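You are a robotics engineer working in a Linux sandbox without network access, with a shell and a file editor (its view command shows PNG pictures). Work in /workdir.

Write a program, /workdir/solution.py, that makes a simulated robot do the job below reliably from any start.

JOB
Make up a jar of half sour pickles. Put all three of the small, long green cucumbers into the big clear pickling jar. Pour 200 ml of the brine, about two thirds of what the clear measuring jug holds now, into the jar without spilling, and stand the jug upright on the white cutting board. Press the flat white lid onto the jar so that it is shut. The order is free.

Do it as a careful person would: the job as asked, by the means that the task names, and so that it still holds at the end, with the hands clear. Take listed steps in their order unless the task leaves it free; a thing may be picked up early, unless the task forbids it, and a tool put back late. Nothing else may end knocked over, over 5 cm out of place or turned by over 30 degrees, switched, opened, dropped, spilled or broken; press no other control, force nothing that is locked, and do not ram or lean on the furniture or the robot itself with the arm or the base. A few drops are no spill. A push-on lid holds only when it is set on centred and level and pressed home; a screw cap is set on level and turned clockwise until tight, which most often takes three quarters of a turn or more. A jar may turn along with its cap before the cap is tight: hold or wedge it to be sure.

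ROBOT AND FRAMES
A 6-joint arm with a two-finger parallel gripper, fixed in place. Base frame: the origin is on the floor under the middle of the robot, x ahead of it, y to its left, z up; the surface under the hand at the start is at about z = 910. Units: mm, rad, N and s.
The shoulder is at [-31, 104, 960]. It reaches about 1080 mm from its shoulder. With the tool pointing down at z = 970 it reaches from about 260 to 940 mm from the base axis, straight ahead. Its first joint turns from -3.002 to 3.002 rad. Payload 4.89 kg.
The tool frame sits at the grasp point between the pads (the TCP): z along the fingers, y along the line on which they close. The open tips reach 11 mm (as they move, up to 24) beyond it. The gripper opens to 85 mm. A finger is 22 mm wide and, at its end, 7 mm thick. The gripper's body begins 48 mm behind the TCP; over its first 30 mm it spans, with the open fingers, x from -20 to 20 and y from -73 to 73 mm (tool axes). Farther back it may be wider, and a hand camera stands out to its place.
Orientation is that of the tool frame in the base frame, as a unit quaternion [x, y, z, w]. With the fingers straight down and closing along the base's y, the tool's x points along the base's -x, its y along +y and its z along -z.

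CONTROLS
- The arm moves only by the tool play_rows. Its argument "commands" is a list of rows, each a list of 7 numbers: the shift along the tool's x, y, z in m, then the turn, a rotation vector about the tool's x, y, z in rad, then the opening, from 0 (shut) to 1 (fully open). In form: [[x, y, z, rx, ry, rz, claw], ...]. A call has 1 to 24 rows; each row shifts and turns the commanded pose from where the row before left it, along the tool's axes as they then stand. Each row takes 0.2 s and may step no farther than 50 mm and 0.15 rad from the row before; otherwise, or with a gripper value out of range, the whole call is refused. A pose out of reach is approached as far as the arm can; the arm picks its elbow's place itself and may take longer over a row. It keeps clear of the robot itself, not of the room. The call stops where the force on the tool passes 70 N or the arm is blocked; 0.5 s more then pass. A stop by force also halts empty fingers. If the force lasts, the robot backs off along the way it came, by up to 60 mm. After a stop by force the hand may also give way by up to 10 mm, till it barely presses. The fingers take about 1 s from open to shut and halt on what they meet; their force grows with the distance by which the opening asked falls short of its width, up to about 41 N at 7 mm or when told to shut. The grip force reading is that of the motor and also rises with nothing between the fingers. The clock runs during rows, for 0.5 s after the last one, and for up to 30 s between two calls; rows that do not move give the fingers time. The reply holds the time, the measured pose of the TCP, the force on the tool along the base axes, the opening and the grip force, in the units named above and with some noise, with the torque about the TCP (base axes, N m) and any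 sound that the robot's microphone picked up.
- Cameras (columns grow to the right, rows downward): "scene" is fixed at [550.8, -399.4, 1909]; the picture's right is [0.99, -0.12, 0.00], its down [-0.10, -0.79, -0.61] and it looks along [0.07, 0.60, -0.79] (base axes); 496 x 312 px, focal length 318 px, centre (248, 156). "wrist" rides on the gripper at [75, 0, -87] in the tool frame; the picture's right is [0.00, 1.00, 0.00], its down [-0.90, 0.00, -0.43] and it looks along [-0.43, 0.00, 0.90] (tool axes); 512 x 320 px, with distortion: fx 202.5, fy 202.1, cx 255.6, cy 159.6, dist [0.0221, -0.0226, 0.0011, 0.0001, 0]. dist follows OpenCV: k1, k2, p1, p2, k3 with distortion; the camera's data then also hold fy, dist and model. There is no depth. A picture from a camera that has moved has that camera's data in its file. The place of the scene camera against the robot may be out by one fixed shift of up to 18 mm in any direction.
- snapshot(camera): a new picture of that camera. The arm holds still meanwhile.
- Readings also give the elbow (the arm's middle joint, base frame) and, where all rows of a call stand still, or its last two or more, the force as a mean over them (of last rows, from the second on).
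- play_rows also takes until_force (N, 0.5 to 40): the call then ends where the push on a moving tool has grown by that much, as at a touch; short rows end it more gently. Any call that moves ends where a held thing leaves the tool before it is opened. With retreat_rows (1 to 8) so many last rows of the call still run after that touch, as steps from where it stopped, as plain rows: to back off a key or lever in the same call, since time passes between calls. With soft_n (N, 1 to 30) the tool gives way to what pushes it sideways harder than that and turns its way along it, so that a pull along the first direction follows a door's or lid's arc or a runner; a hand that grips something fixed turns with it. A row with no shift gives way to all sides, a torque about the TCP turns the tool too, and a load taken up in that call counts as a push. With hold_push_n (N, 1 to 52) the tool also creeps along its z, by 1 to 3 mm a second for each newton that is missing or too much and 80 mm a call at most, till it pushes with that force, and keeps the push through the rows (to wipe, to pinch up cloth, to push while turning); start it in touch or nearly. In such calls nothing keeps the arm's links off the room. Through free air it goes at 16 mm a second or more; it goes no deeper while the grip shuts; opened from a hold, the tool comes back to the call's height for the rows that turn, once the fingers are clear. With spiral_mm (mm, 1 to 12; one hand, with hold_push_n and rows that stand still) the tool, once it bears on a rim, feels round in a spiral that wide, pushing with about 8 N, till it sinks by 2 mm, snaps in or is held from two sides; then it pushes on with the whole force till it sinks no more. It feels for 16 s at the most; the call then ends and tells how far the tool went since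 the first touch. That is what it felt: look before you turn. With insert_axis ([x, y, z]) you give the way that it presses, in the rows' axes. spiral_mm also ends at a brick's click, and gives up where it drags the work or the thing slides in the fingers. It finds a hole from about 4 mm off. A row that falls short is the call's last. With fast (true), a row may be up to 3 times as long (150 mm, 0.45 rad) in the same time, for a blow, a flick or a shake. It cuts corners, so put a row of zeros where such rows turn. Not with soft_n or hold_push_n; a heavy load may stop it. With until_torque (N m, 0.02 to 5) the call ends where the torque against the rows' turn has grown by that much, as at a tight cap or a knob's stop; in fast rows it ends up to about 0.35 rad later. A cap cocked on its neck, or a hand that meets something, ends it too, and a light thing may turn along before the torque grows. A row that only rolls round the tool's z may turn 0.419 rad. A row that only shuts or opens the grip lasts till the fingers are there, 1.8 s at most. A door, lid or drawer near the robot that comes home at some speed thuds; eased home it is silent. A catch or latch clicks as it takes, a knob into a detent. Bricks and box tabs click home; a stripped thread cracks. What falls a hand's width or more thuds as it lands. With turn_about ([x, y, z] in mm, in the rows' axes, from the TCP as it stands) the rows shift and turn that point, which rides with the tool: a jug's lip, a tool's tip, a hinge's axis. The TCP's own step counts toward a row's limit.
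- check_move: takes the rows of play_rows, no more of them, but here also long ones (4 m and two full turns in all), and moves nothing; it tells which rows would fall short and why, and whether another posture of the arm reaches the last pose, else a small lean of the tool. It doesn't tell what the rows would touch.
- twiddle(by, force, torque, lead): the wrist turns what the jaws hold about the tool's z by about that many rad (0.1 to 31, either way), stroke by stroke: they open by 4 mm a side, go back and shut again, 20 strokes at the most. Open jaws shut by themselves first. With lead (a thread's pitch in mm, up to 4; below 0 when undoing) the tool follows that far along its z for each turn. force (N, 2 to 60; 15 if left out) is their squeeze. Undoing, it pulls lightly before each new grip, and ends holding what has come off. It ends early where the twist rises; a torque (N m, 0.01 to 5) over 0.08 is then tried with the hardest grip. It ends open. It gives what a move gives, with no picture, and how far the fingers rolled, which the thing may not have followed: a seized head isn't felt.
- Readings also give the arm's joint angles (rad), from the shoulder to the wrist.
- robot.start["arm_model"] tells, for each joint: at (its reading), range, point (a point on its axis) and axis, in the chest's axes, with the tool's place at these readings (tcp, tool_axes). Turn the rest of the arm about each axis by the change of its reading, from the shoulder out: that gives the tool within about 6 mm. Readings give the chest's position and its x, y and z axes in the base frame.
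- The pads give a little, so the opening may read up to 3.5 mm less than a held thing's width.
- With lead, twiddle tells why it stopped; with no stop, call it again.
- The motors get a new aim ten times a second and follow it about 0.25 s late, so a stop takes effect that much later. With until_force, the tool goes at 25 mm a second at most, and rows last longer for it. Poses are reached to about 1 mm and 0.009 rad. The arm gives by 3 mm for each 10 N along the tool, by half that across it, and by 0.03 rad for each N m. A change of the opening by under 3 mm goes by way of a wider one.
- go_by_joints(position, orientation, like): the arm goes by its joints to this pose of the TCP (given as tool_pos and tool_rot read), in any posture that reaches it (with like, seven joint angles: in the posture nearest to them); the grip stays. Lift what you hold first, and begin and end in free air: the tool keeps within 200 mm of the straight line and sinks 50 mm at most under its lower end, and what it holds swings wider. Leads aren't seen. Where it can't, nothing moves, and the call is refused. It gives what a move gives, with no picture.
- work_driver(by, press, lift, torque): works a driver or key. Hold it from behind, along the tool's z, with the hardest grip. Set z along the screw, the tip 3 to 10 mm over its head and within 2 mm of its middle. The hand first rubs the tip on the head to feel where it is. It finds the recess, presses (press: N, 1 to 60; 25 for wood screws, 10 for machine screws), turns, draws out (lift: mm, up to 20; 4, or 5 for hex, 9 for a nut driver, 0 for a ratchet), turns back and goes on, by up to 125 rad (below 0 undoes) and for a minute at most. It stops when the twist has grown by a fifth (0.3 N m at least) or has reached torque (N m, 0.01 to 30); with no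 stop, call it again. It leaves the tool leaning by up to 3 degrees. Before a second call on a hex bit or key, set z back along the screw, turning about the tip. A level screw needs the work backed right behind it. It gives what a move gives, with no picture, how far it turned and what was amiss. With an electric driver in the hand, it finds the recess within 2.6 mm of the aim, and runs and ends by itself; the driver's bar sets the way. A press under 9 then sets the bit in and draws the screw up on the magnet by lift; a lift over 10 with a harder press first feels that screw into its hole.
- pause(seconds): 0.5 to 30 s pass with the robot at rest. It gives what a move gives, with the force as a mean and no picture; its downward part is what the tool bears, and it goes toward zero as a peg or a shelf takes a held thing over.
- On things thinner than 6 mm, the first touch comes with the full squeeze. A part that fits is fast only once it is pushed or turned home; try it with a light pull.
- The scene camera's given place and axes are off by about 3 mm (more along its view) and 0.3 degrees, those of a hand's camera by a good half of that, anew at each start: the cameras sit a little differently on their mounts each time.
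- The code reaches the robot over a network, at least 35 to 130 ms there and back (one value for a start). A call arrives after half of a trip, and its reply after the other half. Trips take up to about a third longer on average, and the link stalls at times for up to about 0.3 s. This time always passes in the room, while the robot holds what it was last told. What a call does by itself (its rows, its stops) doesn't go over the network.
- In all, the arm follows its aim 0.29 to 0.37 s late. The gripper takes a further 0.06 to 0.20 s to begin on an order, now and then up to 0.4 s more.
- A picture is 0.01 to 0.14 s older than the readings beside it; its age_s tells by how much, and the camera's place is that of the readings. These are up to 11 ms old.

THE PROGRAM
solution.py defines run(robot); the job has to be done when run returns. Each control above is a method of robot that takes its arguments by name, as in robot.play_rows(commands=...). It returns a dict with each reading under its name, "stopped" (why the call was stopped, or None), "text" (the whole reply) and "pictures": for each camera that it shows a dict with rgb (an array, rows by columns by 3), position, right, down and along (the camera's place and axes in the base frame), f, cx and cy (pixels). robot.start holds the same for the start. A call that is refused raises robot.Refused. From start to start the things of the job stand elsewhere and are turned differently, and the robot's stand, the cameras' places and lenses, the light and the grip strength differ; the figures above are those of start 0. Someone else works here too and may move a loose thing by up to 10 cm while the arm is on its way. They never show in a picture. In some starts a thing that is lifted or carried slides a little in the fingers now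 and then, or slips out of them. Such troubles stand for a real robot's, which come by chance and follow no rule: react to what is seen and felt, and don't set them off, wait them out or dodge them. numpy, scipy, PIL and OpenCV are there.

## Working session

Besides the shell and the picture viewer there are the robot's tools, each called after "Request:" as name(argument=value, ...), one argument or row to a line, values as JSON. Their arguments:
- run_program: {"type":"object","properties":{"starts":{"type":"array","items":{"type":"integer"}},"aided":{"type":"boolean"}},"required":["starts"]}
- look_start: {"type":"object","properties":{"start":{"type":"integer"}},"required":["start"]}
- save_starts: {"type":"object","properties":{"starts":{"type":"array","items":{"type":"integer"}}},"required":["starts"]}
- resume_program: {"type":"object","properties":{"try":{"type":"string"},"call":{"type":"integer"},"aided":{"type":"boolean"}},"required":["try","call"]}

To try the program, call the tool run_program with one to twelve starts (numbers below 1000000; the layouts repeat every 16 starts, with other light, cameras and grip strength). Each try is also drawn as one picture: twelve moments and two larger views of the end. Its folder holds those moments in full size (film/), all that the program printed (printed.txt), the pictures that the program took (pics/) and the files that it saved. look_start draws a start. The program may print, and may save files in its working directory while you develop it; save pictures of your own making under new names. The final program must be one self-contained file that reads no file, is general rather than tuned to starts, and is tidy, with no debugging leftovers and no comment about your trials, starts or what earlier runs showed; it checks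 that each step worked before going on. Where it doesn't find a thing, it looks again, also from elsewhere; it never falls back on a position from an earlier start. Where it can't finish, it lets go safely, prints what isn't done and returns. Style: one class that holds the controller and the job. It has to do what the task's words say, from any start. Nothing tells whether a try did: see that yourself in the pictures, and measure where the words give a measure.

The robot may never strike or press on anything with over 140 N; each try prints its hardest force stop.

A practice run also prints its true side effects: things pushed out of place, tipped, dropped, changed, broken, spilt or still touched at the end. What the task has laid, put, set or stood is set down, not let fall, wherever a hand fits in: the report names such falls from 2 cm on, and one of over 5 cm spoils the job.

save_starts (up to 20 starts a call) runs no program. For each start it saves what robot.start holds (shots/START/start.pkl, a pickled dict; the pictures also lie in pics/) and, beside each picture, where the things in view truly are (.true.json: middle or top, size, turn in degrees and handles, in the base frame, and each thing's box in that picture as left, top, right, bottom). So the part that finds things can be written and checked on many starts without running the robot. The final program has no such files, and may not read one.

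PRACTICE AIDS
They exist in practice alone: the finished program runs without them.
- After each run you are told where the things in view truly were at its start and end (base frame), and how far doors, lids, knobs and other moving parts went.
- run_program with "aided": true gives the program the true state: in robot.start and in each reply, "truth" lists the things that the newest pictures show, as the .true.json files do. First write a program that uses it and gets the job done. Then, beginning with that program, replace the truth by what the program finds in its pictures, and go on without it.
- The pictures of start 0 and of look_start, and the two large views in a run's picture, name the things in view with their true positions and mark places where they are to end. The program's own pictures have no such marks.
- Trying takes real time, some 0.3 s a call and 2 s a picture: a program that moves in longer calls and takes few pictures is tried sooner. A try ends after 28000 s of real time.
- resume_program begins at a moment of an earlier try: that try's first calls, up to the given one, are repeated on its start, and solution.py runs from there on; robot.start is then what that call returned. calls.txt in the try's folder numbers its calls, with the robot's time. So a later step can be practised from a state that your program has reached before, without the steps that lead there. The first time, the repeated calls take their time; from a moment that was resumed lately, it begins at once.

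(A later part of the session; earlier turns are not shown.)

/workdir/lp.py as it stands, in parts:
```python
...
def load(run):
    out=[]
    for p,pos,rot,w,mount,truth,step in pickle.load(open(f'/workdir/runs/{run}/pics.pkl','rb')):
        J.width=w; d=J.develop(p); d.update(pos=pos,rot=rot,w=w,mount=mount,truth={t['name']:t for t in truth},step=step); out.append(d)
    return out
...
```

Request:
run_program(
  starts=[65,66,67,68,69,70,71,72,73,74,75,78],
)

```text
start 65: the program ran to its end; ended at 625 s after 309 calls; force stops 0; side effects: none; picture: runs/037_start65/film.png
truly, at the start (base frame, mm): pickling cucumber middle [439.0, 637.0, 935.0], turned -129.0 degrees; pickling jar middle [626.0, 373.0, 1005.0], turned 48.0 degrees; pickling cucumber middle [312.0, 679.0, 934.0], turned 18.0 degrees; pickling cucumber middle [519.0, 558.0, 934.0], turned -90.0 degrees; measuring jug middle [696.0, 185.0, 982.0], turned 34.0 degrees; cutting board top [430.0, 629.0, 920.0], turned -45.0 degrees
truly, at the end (base frame, mm): pickling jar middle [626.0, 373.0, 1005.0], turned 48.0 degrees; measuring jug middle [431.0, 603.0, 992.0], turned -17.0 degrees; jar lid middle [626.0, 373.0, 1097.0], turned -87.0 degrees; cancel button middle [829.0, 525.0, 987.0], slid to -0.0 (shut 0.0, open 2.0); browning dial middle [826.0, 521.0, 948.0], turned to 0.0 degrees (shut 0.0, open 250.0); toaster lever middle [874.0, 577.0, 1020.0], slid to -0.0 (shut 0.0, open 48.0); cutting board middle [444.0, 615.0, 915.0], turned -44.0 degrees; box flap middle [856.0, 736.0, 1146.0], turned to -0.0 degrees (shut 0.0, open 150.0); lime middle [778.0, 661.0, 933.0], turned -35.0 degrees; toaster middle [901.0, 608.0, 990.0], turned -41.0 degrees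; lime middle [740.0, 714.0, 933.0], turned 35.0 degrees
truly, parts that move: browning dial turns from 0 (shut) to 250 (open) degrees: 0 at the start, 0 to 0 on the way, 0 at the end; toaster lever slides from 0 (shut) to 48 (open) mm: -0 at the start, -0 to -0 on the way, -0 at the end; cancel button slides from 0 (shut) to 2 (open) mm: -0 at the start, -0 to -0 on the way, -0 at the end; box flap turns from 0 (shut) to 150 (open) degrees: -0 at the start, -0 to -0 on the way, -0 at the end; bowl cupboard drawer slides from 0 (shut) to 475 (open) mm: 0 at the start, 0 to 0 on the way, 0 at the end
3 cucumbers and about 198 ml of brine went into the jar, and it is shut.

start 66: the program ran to its end; ended at 655 s after 297 calls; force stops 0; side effects: none; picture: runs/037_start66/film.png
truly, at the start (base frame, mm): pickling cucumber middle [439.0, 637.0, 935.0], turned -129.0 degrees; pickling jar middle [630.0, 258.0, 1005.0], turned 117.0 degrees; pickling cucumber middle [427.0, 509.0, 934.0], turned 93.0 degrees; pickling cucumber middle [499.0, 730.0, 934.0], turned -47.0 degrees; measuring jug middle [924.0, 232.0, 982.0], turned -66.0 degrees; cutting board top [430.0, 629.0, 920.0], turned -45.0 degrees
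truly, at the end (base frame, mm): pickling jar middle [630.0, 258.0, 1005.0], turned 117.0 degrees; measuring jug middle [424.0, 599.0, 992.0], turned -82.0 degrees; jar lid middle [630.0, 258.0, 1097.0], turned -96.0 degrees; cancel button middle [829.0, 525.0, 987.0], slid to -0.0 (shut 0.0, open 2.0); browning dial middle [826.0, 521.0, 948.0], turned to 0.0 degrees (shut 0.0, open 250.0); toaster lever middle [874.0, 577.0, 1020.0], slid to -0.0 (shut 0.0, open 48.0)
truly, parts that move: toaster lever slides from 0 (shut) to 48 (open) mm: -0 at the start, -0 to -0 on the way, -0 at the end; cancel button slides from 0 (shut) to 2 (open) mm: -0 at the start, -0 to -0 on the way, -0 at the end; browning dial turns from 0 (shut) to 250 (open) degrees: 0 at the start, 0 to 0 on the way, 0 at the end; blender speed dial turns from 0 (shut) to 120 (open) degrees: 0 at the start, 0 to 0 on the way, 0 at the end; box flap turns from 0 (shut) to 150 (open) degrees: -0 at the start, -0 to -0 on the way, -0 at the end; bowl cupboard drawer slides from 0 (shut) to 475 (open) mm: 0 at the start, 0 to 0 on the way, 0 at the end
3 cucumbers and about 201 ml of brine went into the jar, and it is shut.

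start 67: the program ran to its end; ended at 584 s after 287 calls; force stops 0; side effects: none; picture: runs/037_start67/film.png
truly, at the start (base frame, mm): pickling cucumber middle [546.0, 672.0, 935.0], turned -129.0 degrees; pickling jar middle [756.0, 390.0, 1005.0], turned 144.0 degrees; pickling cucumber middle [415.0, 727.0, 934.0], turned -15.0 degrees; pickling cucumber middle [573.0, 472.0, 934.0], turned -95.0 degrees; measuring jug middle [839.0, 177.0, 982.0], turned 165.0 degrees; cutting board top [536.0, 664.0, 920.0], turned -45.0 degrees
truly, at the end (base frame, mm): pickling jar middle [756.0, 390.0, 1005.0], turned 144.0 degrees; measuring jug middle [521.0, 651.0, 992.0], turned 143.0 degrees; jar lid middle [756.0, 390.0, 1097.0], turned -86.0 degrees; cancel button middle [935.0, 560.0, 987.0], slid to -0.0 (shut 0.0, open 2.0); browning dial middle [932.0, 557.0, 948.0], turned to 0.0 degrees (shut 0.0, open 250.0); toaster lever middle [980.0, 612.0, 1020.0], slid to -0.0 (shut 0.0, open 48.0); cutting board middle [550.0, 651.0, 915.0], turned -44.0 degrees
truly, parts that move: browning dial turns from 0 (shut) to 250 (open) degrees: 0 at the start, 0 to 0 on the way, 0 at the end; toaster lever slides from 0 (shut) to 48 (open) mm: -0 at the start, -0 to -0 on the way, -0 at the end; cancel button slides from 0 (shut) to 2 (open) mm: -0 at the start, -0 to -0 on the way, -0 at the end; bowl cupboard drawer slides from 0 (shut) to 475 (open) mm: 0 at the start, 0 to 0 on the way, 0 at the end; box flap turns from 0 (shut) to 150 (open) degrees: -0 at the start, -0 to -0 on the way, -0 at the end
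3 cucumbers and about 196 ml of brine went into the jar, and it is shut.

start 68: the program ran to its end; ended at 716 s after 347 calls; force stops 0; side effects: none; picture: runs/037_start68/film.png
truly, at the start (base frame, mm): pickling cucumber middle [475.0, 672.0, 935.0], turned -129.0 degrees; pickling jar middle [621.0, 280.0, 1005.0], turned -135.0 degrees; pickling cucumber middle [562.0, 599.0, 934.0], turned 73.0 degrees; pickling cucumber middle [398.0, 554.0, 934.0], turned 128.0 degrees; measuring jug middle [729.0, 431.0, 982.0], turned 149.0 degrees; cutting board top [466.0, 664.0, 920.0], turned -45.0 degrees
truly, at the end (base frame, mm): pickling jar middle [621.0, 280.0, 1005.0], turned -135.0 degrees; jar lid middle [621.0, 280.0, 1097.0], turned -91.0 degrees
truly, parts that move: browning dial turns from 0 (shut) to 250 (open) degrees: 0 at the start, 0 to 0 on the way, 0 at the end; toaster lever slides from 0 (shut) to 48 (open) mm: -0 at the start, -0 to -0 on the way, -0 at the end; cancel button slides from 0 (shut) to 2 (open) mm: -0 at the start, -0 to -0 on the way, -0 at the end; bowl cupboard drawer slides from 0 (shut) to 475 (open) mm: 0 at the start, 0 to 0 on the way, 0 at the end; box flap turns from 0 (shut) to 150 (open) degrees: -0 at the start, -0 to -0 on the way, -0 at the end
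3 cucumbers and about 195 ml of brine went into the jar, and it is shut.

start 69: the program ran to its end; ended at 565 s after 292 calls; force stops 0; side effects: none; picture: runs/037_start69/film.png
truly, at the start (base frame, mm): pickling cucumber middle [546.0, 672.0, 935.0], turned -129.0 degrees; pickling jar middle [786.0, 453.0, 1005.0], turned -50.0 degrees; pickling cucumber middle [510.0, 524.0, 934.0], turned 95.0 degrees; pickling cucumber middle [634.0, 628.0, 934.0], turned 40.0 degrees; measuring jug middle [753.0, 227.0, 982.0], turned 168.0 degrees; cutting board top [536.0, 664.0, 920.0], turned -45.0 degrees
truly, at the end (base frame, mm): pickling jar middle [786.0, 453.0, 1005.0], turned -50.0 degrees; measuring jug middle [523.0, 649.0, 992.0], turned 141.0 degrees; jar lid middle [786.0, 453.0, 1097.0], turned -87.0 degrees; cancel button middle [935.0, 560.0, 987.0], slid to -0.0 (shut 0.0, open 2.0); toaster lever middle [980.0, 612.0, 1020.0], slid to -0.0 (shut 0.0, open 48.0); browning dial middle [932.0, 557.0, 948.0], turned to 0.0 degrees (shut 0.0, open 250.0); box flap middle [962.0, 771.0, 1146.0], turned to -0.0 degrees (shut 0.0, open 150.0); cutting board middle [550.0, 651.0, 915.0], turned -44.0 degrees; lime middle [884.0, 696.0, 933.0], turned -35.0 degrees; toaster middle [1007.0, 643.0, 990.0], turned -41.0 degrees; lime middle [846.0, 749.0, 933.0], turned 35.0 degrees; ginger snap box middle [963.0, 770.0, 1027.0], turned -140.0 degrees
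truly, parts that move: cancel button slides from 0 (shut) to 2 (open) mm: -0 at the start, -0 to -0 on the way, -0 at the end; browning dial turns from 0 (shut) to 250 (open) degrees: 0 at the start, 0 to 0 on the way, 0 at the end; toaster lever slides from 0 (shut) to 48 (open) mm: -0 at the start, -0 to -0 on the way, -0 at the end; bowl cupboard drawer slides from 0 (shut) to 475 (open) mm: 0 at the start, 0 to 0 on the way, 0 at the end; box flap turns from 0 (shut) to 150 (open) degrees: -0 at the start, -0 to -0 on the way, -0 at the end
3 cucumbers and about 194 ml of brine went into the jar, and it is shut.

start 70: the program ran to its end; ended at 649 s after 311 calls; force stops 0; side effects: none; picture: runs/037_start70/film.png
truly, at the start (base frame, mm): pickling cucumber middle [546.0, 602.0, 935.0], turned -129.0 degrees; pickling jar middle [727.0, 186.0, 1005.0], turned -126.0 degrees; pickling cucumber middle [460.0, 692.0, 934.0], turned 57.0 degrees; pickling cucumber middle [516.0, 475.0, 934.0], turned -159.0 degrees; measuring jug middle [920.0, 334.0, 982.0], turned 39.0 degrees; cutting board top [536.0, 593.0, 920.0], turned -45.0 degrees
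truly, at the end (base frame, mm): pickling jar middle [727.0, 185.0, 1005.0], turned -126.0 degrees; measuring jug middle [518.0, 581.0, 992.0], turned 163.0 degrees; jar lid middle [727.0, 185.0, 1097.0], turned -96.0 degrees; cancel button middle [935.0, 489.0, 987.0], slid to -0.0 (shut 0.0, open 2.0)
truly, parts that move: toaster lever slides from 0 (shut) to 48 (open) mm: -0 at the start, -0 to -0 on the way, -0 at the end; box flap turns from 0 (shut) to 150 (open) degrees: -0 at the start, -0 to -0 on the way, -0 at the end; cancel button slides from 0 (shut) to 2 (open) mm: -0 at the start, -0 to -0 on the way, -0 at the end; browning dial turns from 0 (shut) to 250 (open) degrees: 0 at the start, 0 to 0 on the way, 0 at the end; bowl cupboard drawer slides from 0 (shut) to 475 (open) mm: 0 at the start, 0 to 0 on the way, 0 at the end
3 cucumbers and about 197 ml of brine went into the jar, and it is shut.

start 71: the program ran to its end; ended at 574 s after 286 calls; force stops 0; side effects: none; picture: runs/037_start71/film.png
truly, at the start (base frame, mm): pickling cucumber middle [439.0, 637.0, 935.0], turned -129.0 degrees; pickling jar middle [753.0, 356.0, 1005.0], turned -52.0 degrees; pickling cucumber middle [399.0, 717.0, 934.0], turned 79.0 degrees; pickling cucumber middle [393.0, 535.0, 934.0], turned 88.0 degrees; measuring jug middle [901.0, 78.0, 982.0], turned 106.0 degrees; cutting board top [430.0, 629.0, 920.0], turned -45.0 degrees
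truly, at the end (base frame, mm): pickling jar middle [753.0, 356.0, 1005.0], turned -52.0 degrees; measuring jug middle [423.0, 626.0, 992.0], turned 125.0 degrees; cutting board top [430.0, 629.0, 920.0], turned -45.0 degrees; jar lid middle [753.0, 356.0, 1097.0], turned -87.0 degrees; cancel button middle [829.0, 525.0, 987.0], slid to -0.0 (shut 0.0, open 2.0); toaster lever middle [874.0, 577.0, 1020.0], slid to -0.0 (shut 0.0, open 48.0); browning dial middle [826.0, 521.0, 948.0], turned to 0.0 degrees (shut 0.0, open 250.0); toaster middle [901.0, 608.0, 990.0], turned -41.0 degrees; nearly spent towel roll middle [997.0, 401.0, 932.0], turned -37.0 degrees; lime middle [778.0, 661.0, 933.0], turned -35.0 degrees; seed catalog middle [1072.0, 513.0, 1062.0], turned -48.0 degrees
truly, parts that move: toaster lever slides from 0 (shut) to 48 (open) mm: -0 at the start, -0 to -0 on the way, -0 at the end; cancel button slides from 0 (shut) to 2 (open) mm: -0 at the start, -0 to -0 on the way, -0 at the end; browning dial turns from 0 (shut) to 250 (open) degrees: 0 at the start, 0 to 0 on the way, 0 at the end; blender speed dial turns from 0 (shut) to 120 (open) degrees: 0 at the start, 0 to 0 on the way, 0 at the end; box flap turns from 0 (shut) to 150 (open) degrees: -0 at the start, -0 to -0 on the way, -0 at the end
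3 cucumbers and about 195 ml of brine went into the jar, and it is shut.

start 72: the program ran to its end; ended at 563 s after 284 calls; force stops 0; side effects: none; picture: runs/037_start72/film.png
truly, at the start (base frame, mm): pickling cucumber middle [546.0, 602.0, 935.0], turned -129.0 degrees; pickling jar middle [817.0, 394.0, 1005.0], turned -145.0 degrees; pickling cucumber middle [467.0, 644.0, 934.0], turned -31.0 degrees; pickling cucumber middle [677.0, 514.0, 934.0], turned -121.0 degrees; measuring jug middle [897.0, 150.0, 982.0], turned -120.0 degrees; cutting board top [536.0, 593.0, 920.0], turned -45.0 degrees
truly, at the end (base frame, mm): pickling jar middle [817.0, 394.0, 1005.0], turned -145.0 degrees; measuring jug middle [544.0, 564.0, 992.0], turned -64.0 degrees; jar lid middle [817.0, 394.0, 1097.0], turned -87.0 degrees; cancel button middle [935.0, 489.0, 987.0], slid to -0.0 (shut 0.0, open 2.0); toaster lever middle [980.0, 541.0, 1020.0], slid to -0.0 (shut 0.0, open 48.0); browning dial middle [932.0, 486.0, 948.0], turned to 0.0 degrees (shut 0.0, open 250.0); box flap middle [962.0, 700.0, 1146.0], turned to -0.0 degrees (shut 0.0, open 150.0); toaster middle [1007.0, 572.0, 990.0], turned -41.0 degrees; lime middle [884.0, 626.0, 933.0], turned -35.0 degrees; cutting board middle [550.0, 580.0, 915.0], turned -44.0 degrees; lime middle [846.0, 678.0, 933.0], turned 35.0 degrees; ginger snap box middle [963.0, 700.0, 1027.0], turned -140.0 degrees; toaster plug middle [1107.0, 639.0, 1117.0], turned -45.0 degrees
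truly, parts that move: browning dial turns from 0 (shut) to 250 (open) degrees: 0 at the start, 0 to 0 on the way, 0 at the end; toaster lever slides from 0 (shut) to 48 (open) mm: -0 at the start, -0 to -0 on the way, -0 at the end; box flap turns from 0 (shut) to 150 (open) degrees: -0 at the start, -0 to -0 on the way, -0 at the end; cancel button slides from 0 (shut) to 2 (open) mm: -0 at the start, -0 to -0 on the way, -0 at the end; bowl cupboard drawer slides from 0 (shut) to 475 (open) mm: 0 at the start, 0 to 0 on the way, 0 at the end
3 cucumbers and about 195 ml of brine went into the jar, and it is shut.

start 73: the program ran to its end; ended at 610 s after 289 calls; force stops 0; side effects: none; picture: runs/037_start73/film.png
truly, at the start (base frame, mm): pickling cucumber middle [475.0, 602.0, 935.0], turned -129.0 degrees; pickling jar middle [633.0, 293.0, 1005.0], turned 6.0 degrees; pickling cucumber middle [356.0, 654.0, 934.0], turned 150.0 degrees; pickling cucumber middle [412.0, 503.0, 934.0], turned 94.0 degrees; measuring jug middle [906.0, 94.0, 982.0], turned 125.0 degrees; cutting board top [466.0, 593.0, 920.0], turned -45.0 degrees
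truly, at the end (base frame, mm): pickling jar middle [634.0, 293.0, 1005.0], turned 6.0 degrees; measuring jug middle [450.0, 583.0, 992.0], turned 144.0 degrees; jar lid middle [634.0, 293.0, 1097.0], turned -86.0 degrees; cancel button middle [865.0, 489.0, 987.0], slid to -0.0 (shut 0.0, open 2.0); browning dial middle [861.0, 486.0, 948.0], turned to 0.0 degrees (shut 0.0, open 250.0); toaster lever middle [910.0, 541.0, 1020.0], slid to -0.0 (shut 0.0, open 48.0); cutting board middle [479.0, 580.0, 915.0], turned -44.0 degrees; box flap middle [891.0, 700.0, 1146.0], turned to -0.0 degrees (shut 0.0, open 150.0)
truly, parts that move: toaster lever slides from 0 (shut) to 48 (open) mm: -0 at the start, -0 to -0 on the way, -0 at the end; browning dial turns from 0 (shut) to 250 (open) degrees: 0 at the start, 0 to 0 on the way, 0 at the end; box flap turns from 0 (shut) to 150 (open) degrees: -0 at the start, -0 to -0 on the way, -0 at the end; cancel button slides from 0 (shut) to 2 (open) mm: -0 at the start, -0 to -0 on the way, -0 at the end; bowl cupboard drawer slides from 0 (shut) to 475 (open) mm: 0 at the start, 0 to 0 on the way, 0 at the end; blender speed dial turns from 0 (shut) to 120 (open) degrees: 0 at the start, 0 to 0 on the way, 0 at the end
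3 cucumbers and about 205 ml of brine went into the jar, and it is shut.

start 74: the program ran to its end; ended at 687 s after 308 calls; force stops 0; side effects: none; picture: runs/037_start74/film.png
truly, at the start (base frame, mm): pickling cucumber middle [546.0, 672.0, 935.0], turned -129.0 degrees; pickling jar middle [714.0, 300.0, 1005.0], turned 38.0 degrees; pickling cucumber middle [536.0, 548.0, 934.0], turned 49.0 degrees; pickling cucumber middle [666.0, 623.0, 934.0], turned 117.0 degrees; measuring jug middle [890.0, 390.0, 982.0], turned -179.0 degrees; cutting board top [536.0, 664.0, 920.0], turned -45.0 degrees
truly, at the end (base frame, mm): pickling jar middle [714.0, 300.0, 1005.0], turned 38.0 degrees; measuring jug middle [517.0, 648.0, 992.0], turned 162.0 degrees; jar lid middle [714.0, 300.0, 1097.0], turned -103.0 degrees
truly, parts that move: browning dial turns from 0 (shut) to 250 (open) degrees: 0 at the start, 0 to 0 on the way, 0 at the end; toaster lever slides from 0 (shut) to 48 (open) mm: -0 at the start, -0 to -0 on the way, -0 at the end; cancel button slides from 0 (shut) to 2 (open) mm: -0 at the start, -0 to -0 on the way, -0 at the end; blender speed dial turns from 0 (shut) to 120 (open) degrees: 0 at the start, 0 to 0 on the way, 0 at the end; bowl cupboard drawer slides from 0 (shut) to 475 (open) mm: 0 at the start, 0 to 0 on the way, 0 at the end
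3 cucumbers and about 208 ml of brine went into the jar, and it is shut.

start 75: the program ran to its end; ended at 644 s after 295 calls; force stops 0; side effects: none; picture: runs/037_start75/film.png
truly, at the start (base frame, mm): pickling cucumber middle [439.0, 637.0, 935.0], turned -129.0 degrees; pickling jar middle [698.0, 426.0, 1005.0], turned -175.0 degrees; pickling cucumber middle [325.0, 604.0, 934.0], turned -13.0 degrees; pickling cucumber middle [411.0, 521.0, 934.0], turned 22.0 degrees; measuring jug middle [896.0, 93.0, 982.0], turned 83.0 degrees; cutting board top [430.0, 629.0, 920.0], turned -45.0 degrees
truly, at the end (base frame, mm): pickling jar middle [699.0, 426.0, 1005.0], turned -175.0 degrees; measuring jug middle [420.0, 622.0, 992.0], turned 125.0 degrees; jar lid middle [699.0, 426.0, 1097.0], turned -86.0 degrees; cancel button middle [829.0, 525.0, 987.0], slid to -0.0 (shut 0.0, open 2.0); toaster lever middle [874.0, 577.0, 1020.0], slid to -0.0 (shut 0.0, open 48.0); browning dial middle [826.0, 521.0, 948.0], turned to 0.0 degrees (shut 0.0, open 250.0); box flap middle [856.0, 736.0, 1146.0], turned to -0.0 degrees (shut 0.0, open 150.0); toaster middle [901.0, 608.0, 990.0], turned -41.0 degrees; lime middle [778.0, 661.0, 933.0], turned -35.0 degrees; cutting board middle [444.0, 615.0, 915.0], turned -44.0 degrees; lime middle [740.0, 714.0, 933.0], turned 35.0 degrees; ginger snap box middle [857.0, 735.0, 1027.0], turned -140.0 degrees
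truly, parts that move: toaster lever slides from 0 (shut) to 48 (open) mm: -0 at the start, -0 to -0 on the way, -0 at the end; cancel button slides from 0 (shut) to 2 (open) mm: -0 at the start, -0 to -0 on the way, -0 at the end; browning dial turns from 0 (shut) to 250 (open) degrees: 0 at the start, 0 to 0 on the way, 0 at the end; bowl cupboard drawer slides from 0 (shut) to 475 (open) mm: 0 at the start, 0 to 0 on the way, 0 at the end; blender speed dial turns from 0 (shut) to 120 (open) degrees: 0 at the start, 0 to 0 on the way, 0 at the end; box flap turns from 0 (shut) to 150 (open) degrees: -0 at the start, -0 to -0 on the way, -0 at the end; wall cupboard light button slides from 0 (shut) to 2 (open) mm: -0 at the start, -0 to -0 on the way, -0 at the end
3 cucumbers and about 204 ml of brine went into the jar, and it is shut.

start 78: the program ran to its end; ended at 639 s after 317 calls; force stops 0; side effects: none; picture: runs/037_start78/film.png
truly, at the start (base frame, mm): pickling cucumber middle [546.0, 602.0, 935.0], turned -129.0 degrees; pickling jar middle [830.0, 375.0, 1005.0], turned 91.0 degrees; pickling cucumber middle [492.0, 704.0, 934.0], turned -146.0 degrees; pickling cucumber middle [453.0, 514.0, 934.0], turned -170.0 degrees; measuring jug middle [974.0, -34.0, 982.0], turned -48.0 degrees; cutting board top [536.0, 593.0, 920.0], turned -45.0 degrees
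truly, at the end (base frame, mm): pickling jar middle [830.0, 375.0, 1005.0], turned 91.0 degrees; measuring jug middle [537.0, 567.0, 992.0], turned -42.0 degrees; jar lid middle [830.0, 375.0, 1097.0], turned -86.0 degrees; cancel button middle [935.0, 489.0, 987.0], slid to -0.0 (shut 0.0, open 2.0); toaster lever middle [980.0, 541.0, 1020.0], slid to -0.0 (shut 0.0, open 48.0); browning dial middle [932.0, 486.0, 948.0], turned to 0.0 degrees (shut 0.0, open 250.0); box flap middle [962.0, 700.0, 1146.0], turned to -0.0 degrees (shut 0.0, open 150.0); toaster middle [1007.0, 572.0, 990.0], turned -41.0 degrees; lime middle [884.0, 626.0, 933.0], turned -35.0 degrees; lime middle [846.0, 678.0, 933.0], turned 35.0 degrees; ginger snap box middle [963.0, 700.0, 1027.0], turned -140.0 degrees; cutting board middle [550.0, 580.0, 915.0], turned -44.0 degrees; toaster plug middle [1107.0, 639.0, 1117.0], turned -45.0 degrees
truly, parts that move: toaster lever slides from 0 (shut) to 48 (open) mm: -0 at the start, -0 to -0 on the way, -0 at the end; cancel button slides from 0 (shut) to 2 (open) mm: -0 at the start, -0 to -0 on the way, -0 at the end; box flap turns from 0 (shut) to 150 (open) degrees: -0 at the start, -0 to -0 on the way, -0 at the end; browning dial turns from 0 (shut) to 250 (open) degrees: 0 at the start, 0 to 0 on the way, 0 at the end; bowl cupboard drawer slides from 0 (shut) to 475 (open) mm: 0 at the start, 0 to 0 on the way, 0 at the end; blender speed dial turns from 0 (shut) to 120 (open) degrees: 0 at the start, 0 to 0 on the way, 0 at the end
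3 cucumbers and about 203 ml of brine went into the jar, and it is shut.
```

```bash
cd /workdir && cp solution.py old/final_037.py && cp -r src old/src_f && ls runs/037_start68/pics | tail -8; python3 - <<'E'
import cv2,glob,numpy as np
rows=[]
for d in sorted(glob.glob('runs/037_start*')):
    f=sorted(glob.glob(d+'/film/*.png'))[-1]; im=cv2.resize(cv2.imread(f),(426,268))
    cv2.putText(im,d[-2:],(5,22),0,.8,(0,255,255),2); rows.append(im)
cv2.imwrite('v/s.png',np.vstack([np.hstack(rows[i:i+3]) for i in range(0,12,3)]))
E
```

```text
373_wrist.json
373_wrist.png
378_wrist.json
378_wrist.png
392_wrist.json
392_wrist.png
395_wrist.json
395_wrist.png
```

View /workdir/v/s.png

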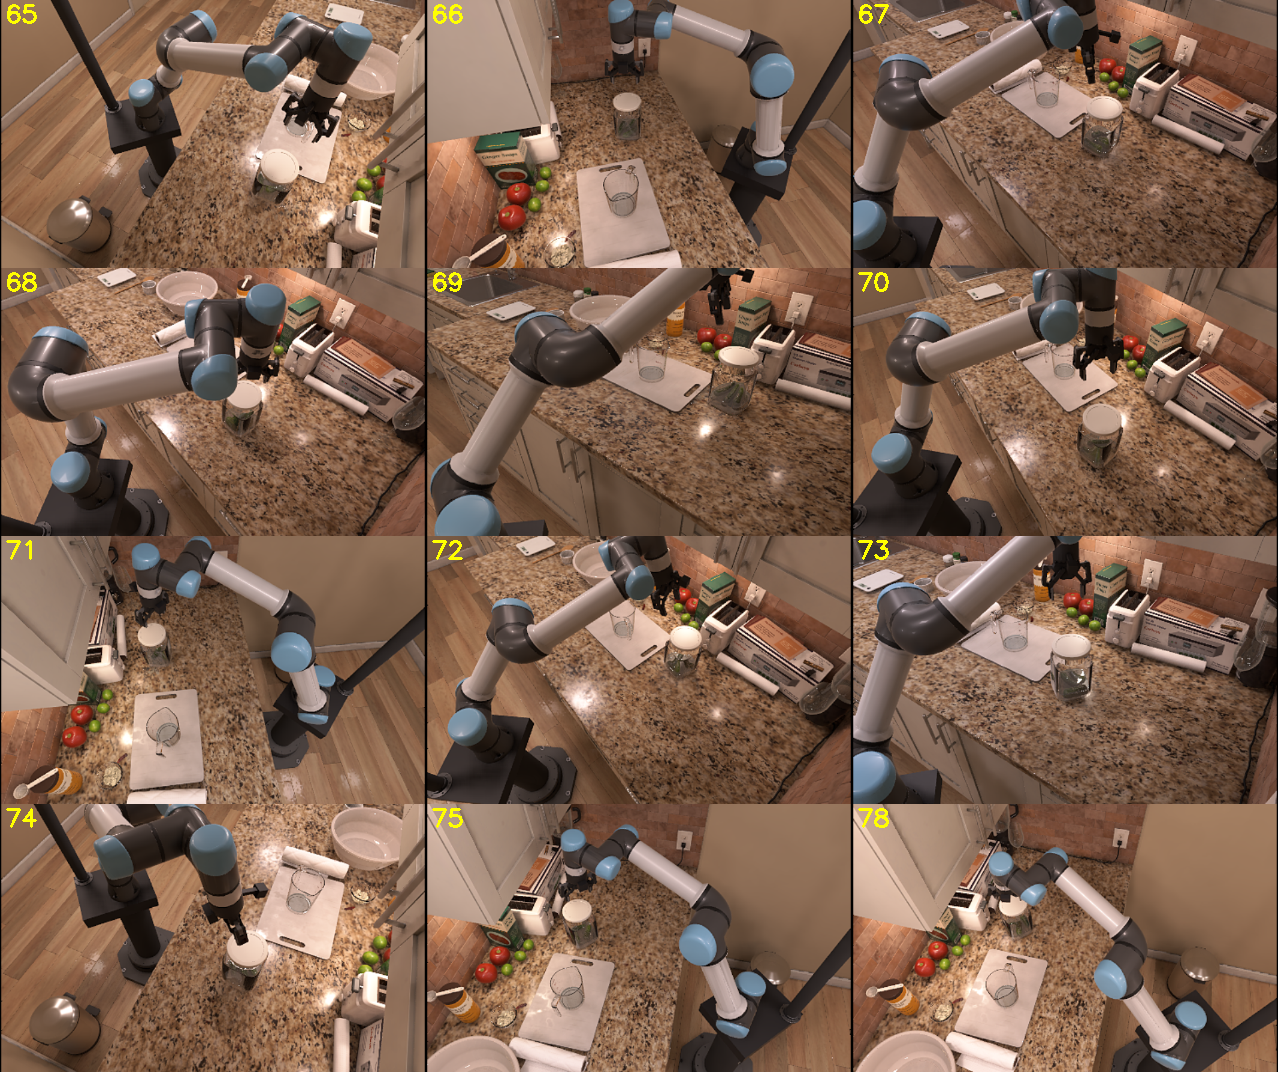

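```bash
cd /workdir && cat > ver.py <<'E'
import cv2,glob,numpy as np,json,sys,re
run=sys.argv[1]; A=[];B=[]
for d in sorted(glob.glob(f'runs/{run}_start*'),key=lambda s:int(s.split('start')[1])):
    F=sorted(glob.glob(d+'/pics/*_wrist.png')); C=[json.load(open(f[:-4]+'.json')) for f in F]
    last=C[-1]; al=np.array(last['along'])
    # the jar is what the last picture looks at
    def hit(c,z):
        a=np.array(c['along'])*np.cos(.25)-np.array(c['down'])*np.sin(.25); return np.array(c['position'])+a*(z-c['position'][2])/a[2]
    jar=hit(last,1105)
    k=[i for i,c in enumerate(C) if i>12 and np.linalg.norm(hit(c,910)[:2]-jar[:2])<25 and c['position'][2]>1200][0]
    a=cv2.resize(cv2.imread(F[k])[30:190,176:336],(320,320),interpolation=cv2.INTER_CUBIC); a=np.uint8(255*(a/255.)**.7)
    b=cv2.resize(cv2.imread(F[-2])[0:250,131:381],(320,320))
    for im,L in ((a,A),(b,B)): cv2.putText(im,d.split('start')[1],(5,22),0,.8,(0,255,255),2); L.append(im)
for L,n in ((A,'a'),(B,'b')):
    L+=[L[0]*0]*(-len(L)%4); cv2.imwrite(f'v/{n}.png',np.vstack([np.hstack(L[i:i+4]) for i in range(0,len(L),4)]))
E
python3 ver.py 037
```

```text
(no output)
```

View /workdir/v/a.png

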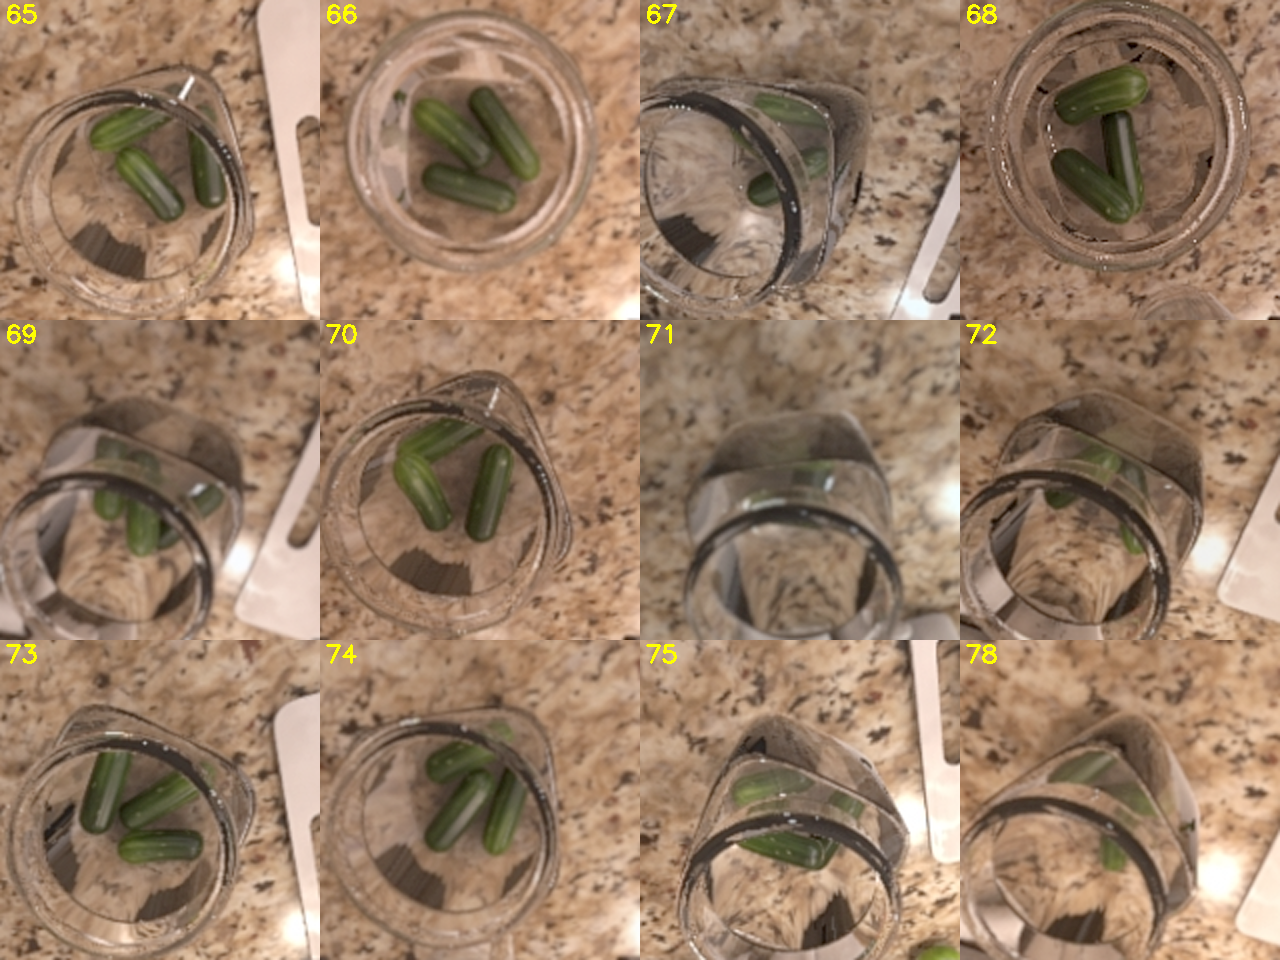

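View /workdir/v/b.png

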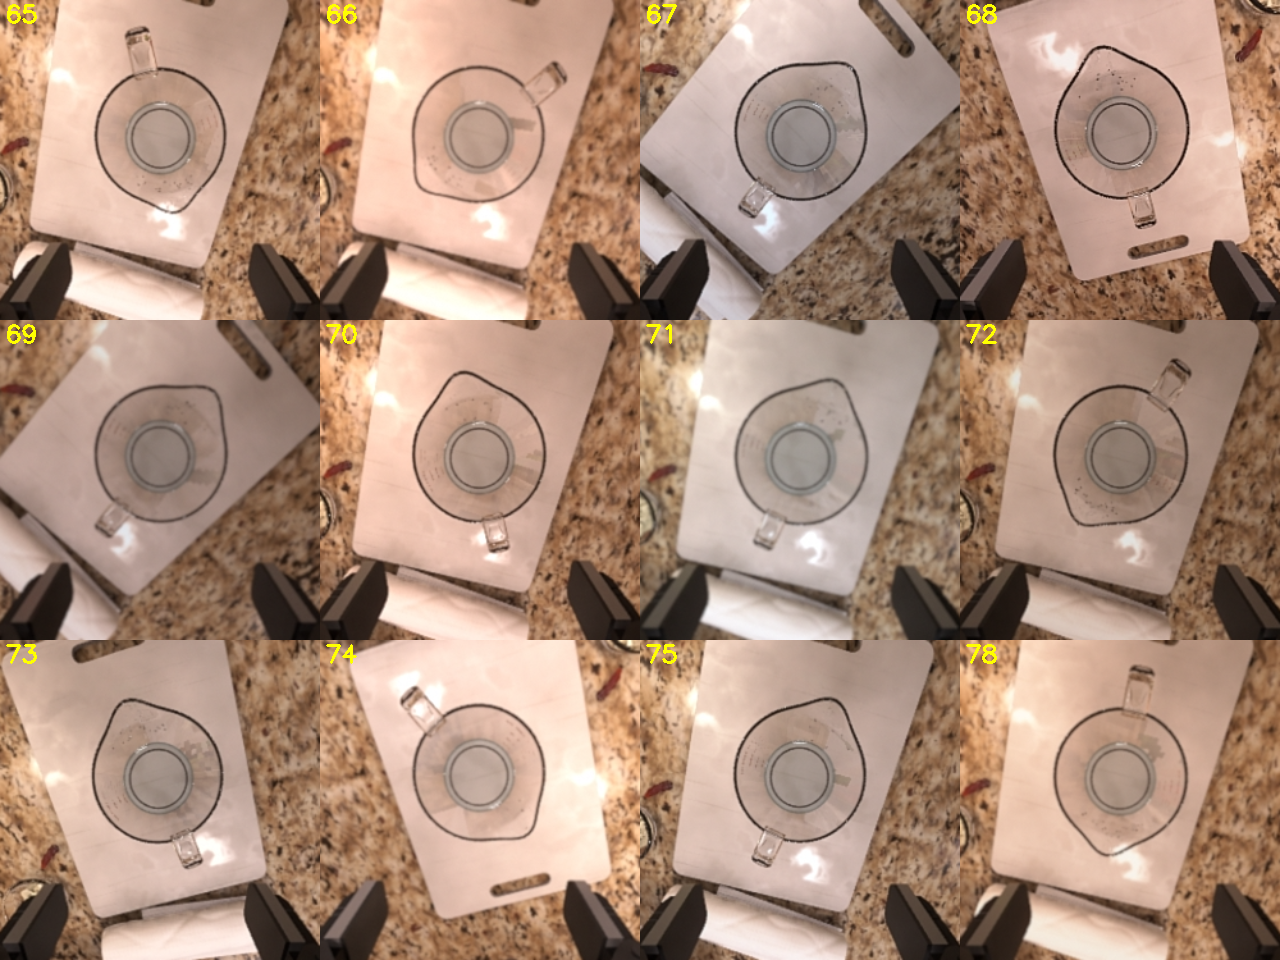

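```bash
cd /workdir && cmp solution.py old/final_037.py && echo same && wc -l solution.py && grep -n -i -E "truth|open\(|imwrite|pickle|debug|start [0-9]" solution.py | head
```

```text
same
1391 solution.py
1:"""Makes up a jar of half sour pickles: cucumbers in, 200 ml of brine, jug on the board, lid on.
118:class PickleJob:
1391:    PickleJob(robot).run()
```

Request:
run_program(
  starts=[76,77,79,80],
)

```text
start 76: the program ran to its end; ended at 623 s after 296 calls; force stops 0; side effects: none; picture: runs/038_start76/film.png
truly, at the start (base frame, mm): pickling cucumber middle [439.0, 637.0, 935.0], turned -129.0 degrees; pickling jar middle [644.0, 323.0, 1005.0], turned -163.0 degrees; pickling cucumber middle [374.0, 732.0, 934.0], turned 97.0 degrees; pickling cucumber middle [415.0, 503.0, 934.0], turned 105.0 degrees; measuring jug middle [868.0, 151.0, 982.0], turned 118.0 degrees; cutting board top [430.0, 629.0, 920.0], turned -45.0 degrees
truly, at the end (base frame, mm): pickling jar middle [644.0, 323.0, 1005.0], turned -163.0 degrees; measuring jug middle [420.0, 623.0, 992.0], turned 125.0 degrees; jar lid middle [644.0, 323.0, 1097.0], turned -84.0 degrees; cancel button middle [829.0, 525.0, 987.0], slid to -0.0 (shut 0.0, open 2.0); browning dial middle [826.0, 521.0, 948.0], turned to 0.0 degrees (shut 0.0, open 250.0); toaster lever middle [874.0, 577.0, 1020.0], slid to -0.0 (shut 0.0, open 48.0); box flap middle [856.0, 736.0, 1146.0], turned to -0.0 degrees (shut 0.0, open 150.0); toaster middle [901.0, 608.0, 990.0], turned -41.0 degrees; cutting board middle [444.0, 615.0, 915.0], turned -44.0 degrees
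truly, parts that move: toaster lever slides from 0 (shut) to 48 (open) mm: -0 at the start, -0 to -0 on the way, -0 at the end; cancel button slides from 0 (shut) to 2 (open) mm: -0 at the start, -0 to -0 on the way, -0 at the end; browning dial turns from 0 (shut) to 250 (open) degrees: 0 at the start, 0 to 0 on the way, 0 at the end; blender speed dial turns from 0 (shut) to 120 (open) degrees: 0 at the start, 0 to 0 on the way, 0 at the end; bowl cupboard drawer slides from 0 (shut) to 475 (open) mm: 0 at the start, 0 to 0 on the way, 0 at the end; wall cupboard light button slides from 0 (shut) to 2 (open) mm: -0 at the start, -0 to -0 on the way, -0 at the end; box flap turns from 0 (shut) to 150 (open) degrees: -0 at the start, -0 to -0 on the way, -0 at the end
3 cucumbers and about 201 ml of brine went into the jar, and it is shut.

start 77: the program ran to its end; ended at 566 s after 285 calls; force stops 0; side effects: none; picture: runs/038_start77/film.png
truly, at the start (base frame, mm): pickling cucumber middle [510.0, 637.0, 935.0], turned -129.0 degrees; pickling jar middle [661.0, 298.0, 1005.0], turned 164.0 degrees; pickling cucumber middle [501.0, 763.0, 934.0], turned 168.0 degrees; pickling cucumber middle [572.0, 503.0, 934.0], turned 20.0 degrees; measuring jug middle [861.0, 140.0, 982.0], turned 179.0 degrees; cutting board top [501.0, 629.0, 920.0], turned -45.0 degrees
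truly, at the end (base frame, mm): pickling jar middle [661.0, 298.0, 1005.0], turned 164.0 degrees; measuring jug middle [478.0, 609.0, 992.0], turned -159.0 degrees; cutting board top [501.0, 629.0, 920.0], turned -45.0 degrees; jar lid middle [661.0, 298.0, 1097.0], turned -87.0 degrees; cancel button middle [900.0, 525.0, 987.0], slid to -0.0 (shut 0.0, open 2.0); browning dial middle [897.0, 521.0, 948.0], turned to 0.0 degrees (shut 0.0, open 250.0); cutting board middle [515.0, 615.0, 915.0], turned -44.0 degrees; toaster lever middle [945.0, 577.0, 1020.0], slid to -0.0 (shut 0.0, open 48.0)
truly, parts that move: cancel button slides from 0 (shut) to 2 (open) mm: -0 at the start, -0 to -0 on the way, -0 at the end; browning dial turns from 0 (shut) to 250 (open) degrees: 0 at the start, 0 to 0 on the way, 0 at the end; toaster lever slides from 0 (shut) to 48 (open) mm: -0 at the start, -0 to -0 on the way, -0 at the end; wall cupboard light button slides from 0 (shut) to 2 (open) mm: -0 at the start, -0 to -0 on the way, -0 at the end; box flap turns from 0 (shut) to 150 (open) degrees: -0 at the start, -0 to -0 on the way, -0 at the end
3 cucumbers and about 198 ml of brine went into the jar, and it is shut.

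start 79: the program ran to its end; ended at 592 s after 294 calls; force stops 0; side effects: none; picture: runs/038_start79/film.png
truly, at the start (base frame, mm): pickling cucumber middle [475.0, 602.0, 935.0], turned -129.0 degrees; pickling jar middle [659.0, 314.0, 1005.0], turned -157.0 degrees; pickling cucumber middle [348.0, 593.0, 934.0], turned 114.0 degrees; pickling cucumber middle [477.0, 464.0, 934.0], turned 135.0 degrees; measuring jug middle [821.0, 128.0, 982.0], turned 121.0 degrees; cutting board top [466.0, 593.0, 920.0], turned -45.0 degrees
truly, at the end (base frame, mm): pickling jar middle [659.0, 314.0, 1005.0], turned -157.0 degrees; measuring jug middle [459.0, 594.0, 992.0], turned 125.0 degrees; jar lid middle [659.0, 314.0, 1097.0], turned -87.0 degrees; cancel button middle [865.0, 489.0, 987.0], slid to -0.0 (shut 0.0, open 2.0); browning dial middle [861.0, 486.0, 948.0], turned to 0.0 degrees (shut 0.0, open 250.0); toaster lever middle [910.0, 541.0, 1020.0], slid to -0.0 (shut 0.0, open 48.0); cutting board middle [479.0, 580.0, 915.0], turned -44.0 degrees; box flap middle [891.0, 700.0, 1146.0], turned to -0.0 degrees (shut 0.0, open 150.0); lime middle [813.0, 626.0, 933.0], turned -35.0 degrees; toaster middle [937.0, 572.0, 990.0], turned -41.0 degrees
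truly, parts that move: toaster lever slides from 0 (shut) to 48 (open) mm: -0 at the start, -0 to -0 on the way, -0 at the end; browning dial turns from 0 (shut) to 250 (open) degrees: 0 at the start, 0 to 0 on the way, 0 at the end; box flap turns from 0 (shut) to 150 (open) degrees: -0 at the start, -0 to -0 on the way, -0 at the end; cancel button slides from 0 (shut) to 2 (open) mm: -0 at the start, -0 to -0 on the way, -0 at the end
3 cucumbers and about 197 ml of brine went into the jar, and it is shut.

start 80: the program ran to its end; ended at 583 s after 299 calls; force stops 0; side effects: none; picture: runs/038_start80/film.png
truly, at the start (base frame, mm): pickling cucumber middle [475.0, 602.0, 935.0], turned -129.0 degrees; pickling jar middle [791.0, 315.0, 1005.0], turned 65.0 degrees; pickling cucumber middle [410.0, 728.0, 934.0], turned 11.0 degrees; pickling cucumber middle [526.0, 477.0, 934.0], turned 40.0 degrees; measuring jug middle [929.0, 50.0, 982.0], turned 109.0 degrees; cutting board top [466.0, 593.0, 920.0], turned -45.0 degrees
truly, at the end (base frame, mm): pickling jar middle [791.0, 315.0, 1005.0], turned 65.0 degrees; measuring jug middle [455.0, 583.0, 992.0], turned 125.0 degrees; jar lid middle [791.0, 315.0, 1097.0], turned -99.0 degrees; cancel button middle [865.0, 489.0, 987.0], slid to -0.0 (shut 0.0, open 2.0); toaster lever middle [910.0, 541.0, 1020.0], slid to -0.0 (shut 0.0, open 48.0); browning dial middle [861.0, 486.0, 948.0], turned to 0.0 degrees (shut 0.0, open 250.0); toaster middle [937.0, 572.0, 990.0], turned -41.0 degrees; box flap middle [891.0, 700.0, 1146.0], turned to -0.0 degrees (shut 0.0, open 150.0); nearly spent towel roll middle [1033.0, 366.0, 932.0], turned -37.0 degrees
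truly, parts that move: toaster lever slides from 0 (shut) to 48 (open) mm: -0 at the start, -0 to -0 on the way, -0 at the end; box flap turns from 0 (shut) to 150 (open) degrees: -0 at the start, -0 to -0 on the way, -0 at the end; cancel button slides from 0 (shut) to 2 (open) mm: -0 at the start, -0 to -0 on the way, -0 at the end; browning dial turns from 0 (shut) to 250 (open) degrees: 0 at the start, 0 to 0 on the way, 0 at the end; blender speed dial turns from 0 (shut) to 120 (open) degrees: 0 at the start, 0 to 0 on the way, 0 at the end; bowl cupboard drawer slides from 0 (shut) to 475 (open) mm: 0 at the start, 0 to 0 on the way, 0 at the end
3 cucumbers and about 199 ml of brine went into the jar, and it is shut.
```

```bash
cd /workdir && cat ver.py | head -40; python3 ver.py 038; ls -la v/a.png v/b.png; for d in runs/038_*; do echo == $d; cat $d/printed.txt | tail -12; done
```

```text
import cv2,glob,numpy as np,json,sys,re
run=sys.argv[1]; A=[];B=[]
for d in sorted(glob.glob(f'runs/{run}_start*'),key=lambda s:int(s.split('start')[1])):
    F=sorted(glob.glob(d+'/pics/*_wrist.png')); C=[json.load(open(f[:-4]+'.json')) for f in F]
    last=C[-1]; al=np.array(last['along'])
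    # the jar is what the last picture looks at
    def hit(c,z):
        a=np.array(c['along'])*np.cos(.25)-np.array(c['down'])*np.sin(.25); return np.array(c['position'])+a*(z-c['position'][2])/a[2]
    jar=hit(last,1105)
    k=[i for i,c in enumerate(C) if i>12 and np.linalg.norm(hit(c,910)[:2]-jar[:2])<25 and c['position'][2]>1200][0]
    a=cv2.resize(cv2.imread(F[k])[30:190,176:336],(320,320),interpolation=cv2.INTER_CUBIC); a=np.uint8(255*(a/255.)**.7)
    b=cv2.resize(cv2.imread(F[-2])[0:250,131:381],(320,320))
    for im,L in ((a,A),(b,B)): cv2.putText(im,d.split('start')[1],(5,22),0,.8,(0,255,255),2); L.append(im)
for L,n in ((A,'a'),(B,'b')):
    L+=[L[0]*0]*(-len(L)%4); cv2.imwrite(f'v/{n}.png',np.vstack([np.hstack(L[i:i+4]) for i in range(0,len(L),4)]))
-rw-r--r-- 1 agent agent 642736 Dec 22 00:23 v/a.png
-rw-r--r-- 1 agent agent 635060 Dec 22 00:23 v/b.png
== runs/038_start76
3 cucumbers and about 201 ml of brine went into the jar, and it is shut.
== runs/038_start77
3 cucumbers and about 198 ml of brine went into the jar, and it is shut.
== runs/038_start79
3 cucumbers and about 197 ml of brine went into the jar, and it is shut.
== runs/038_start80
3 cucumbers and about 199 ml of brine went into the jar, and it is shut.
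```

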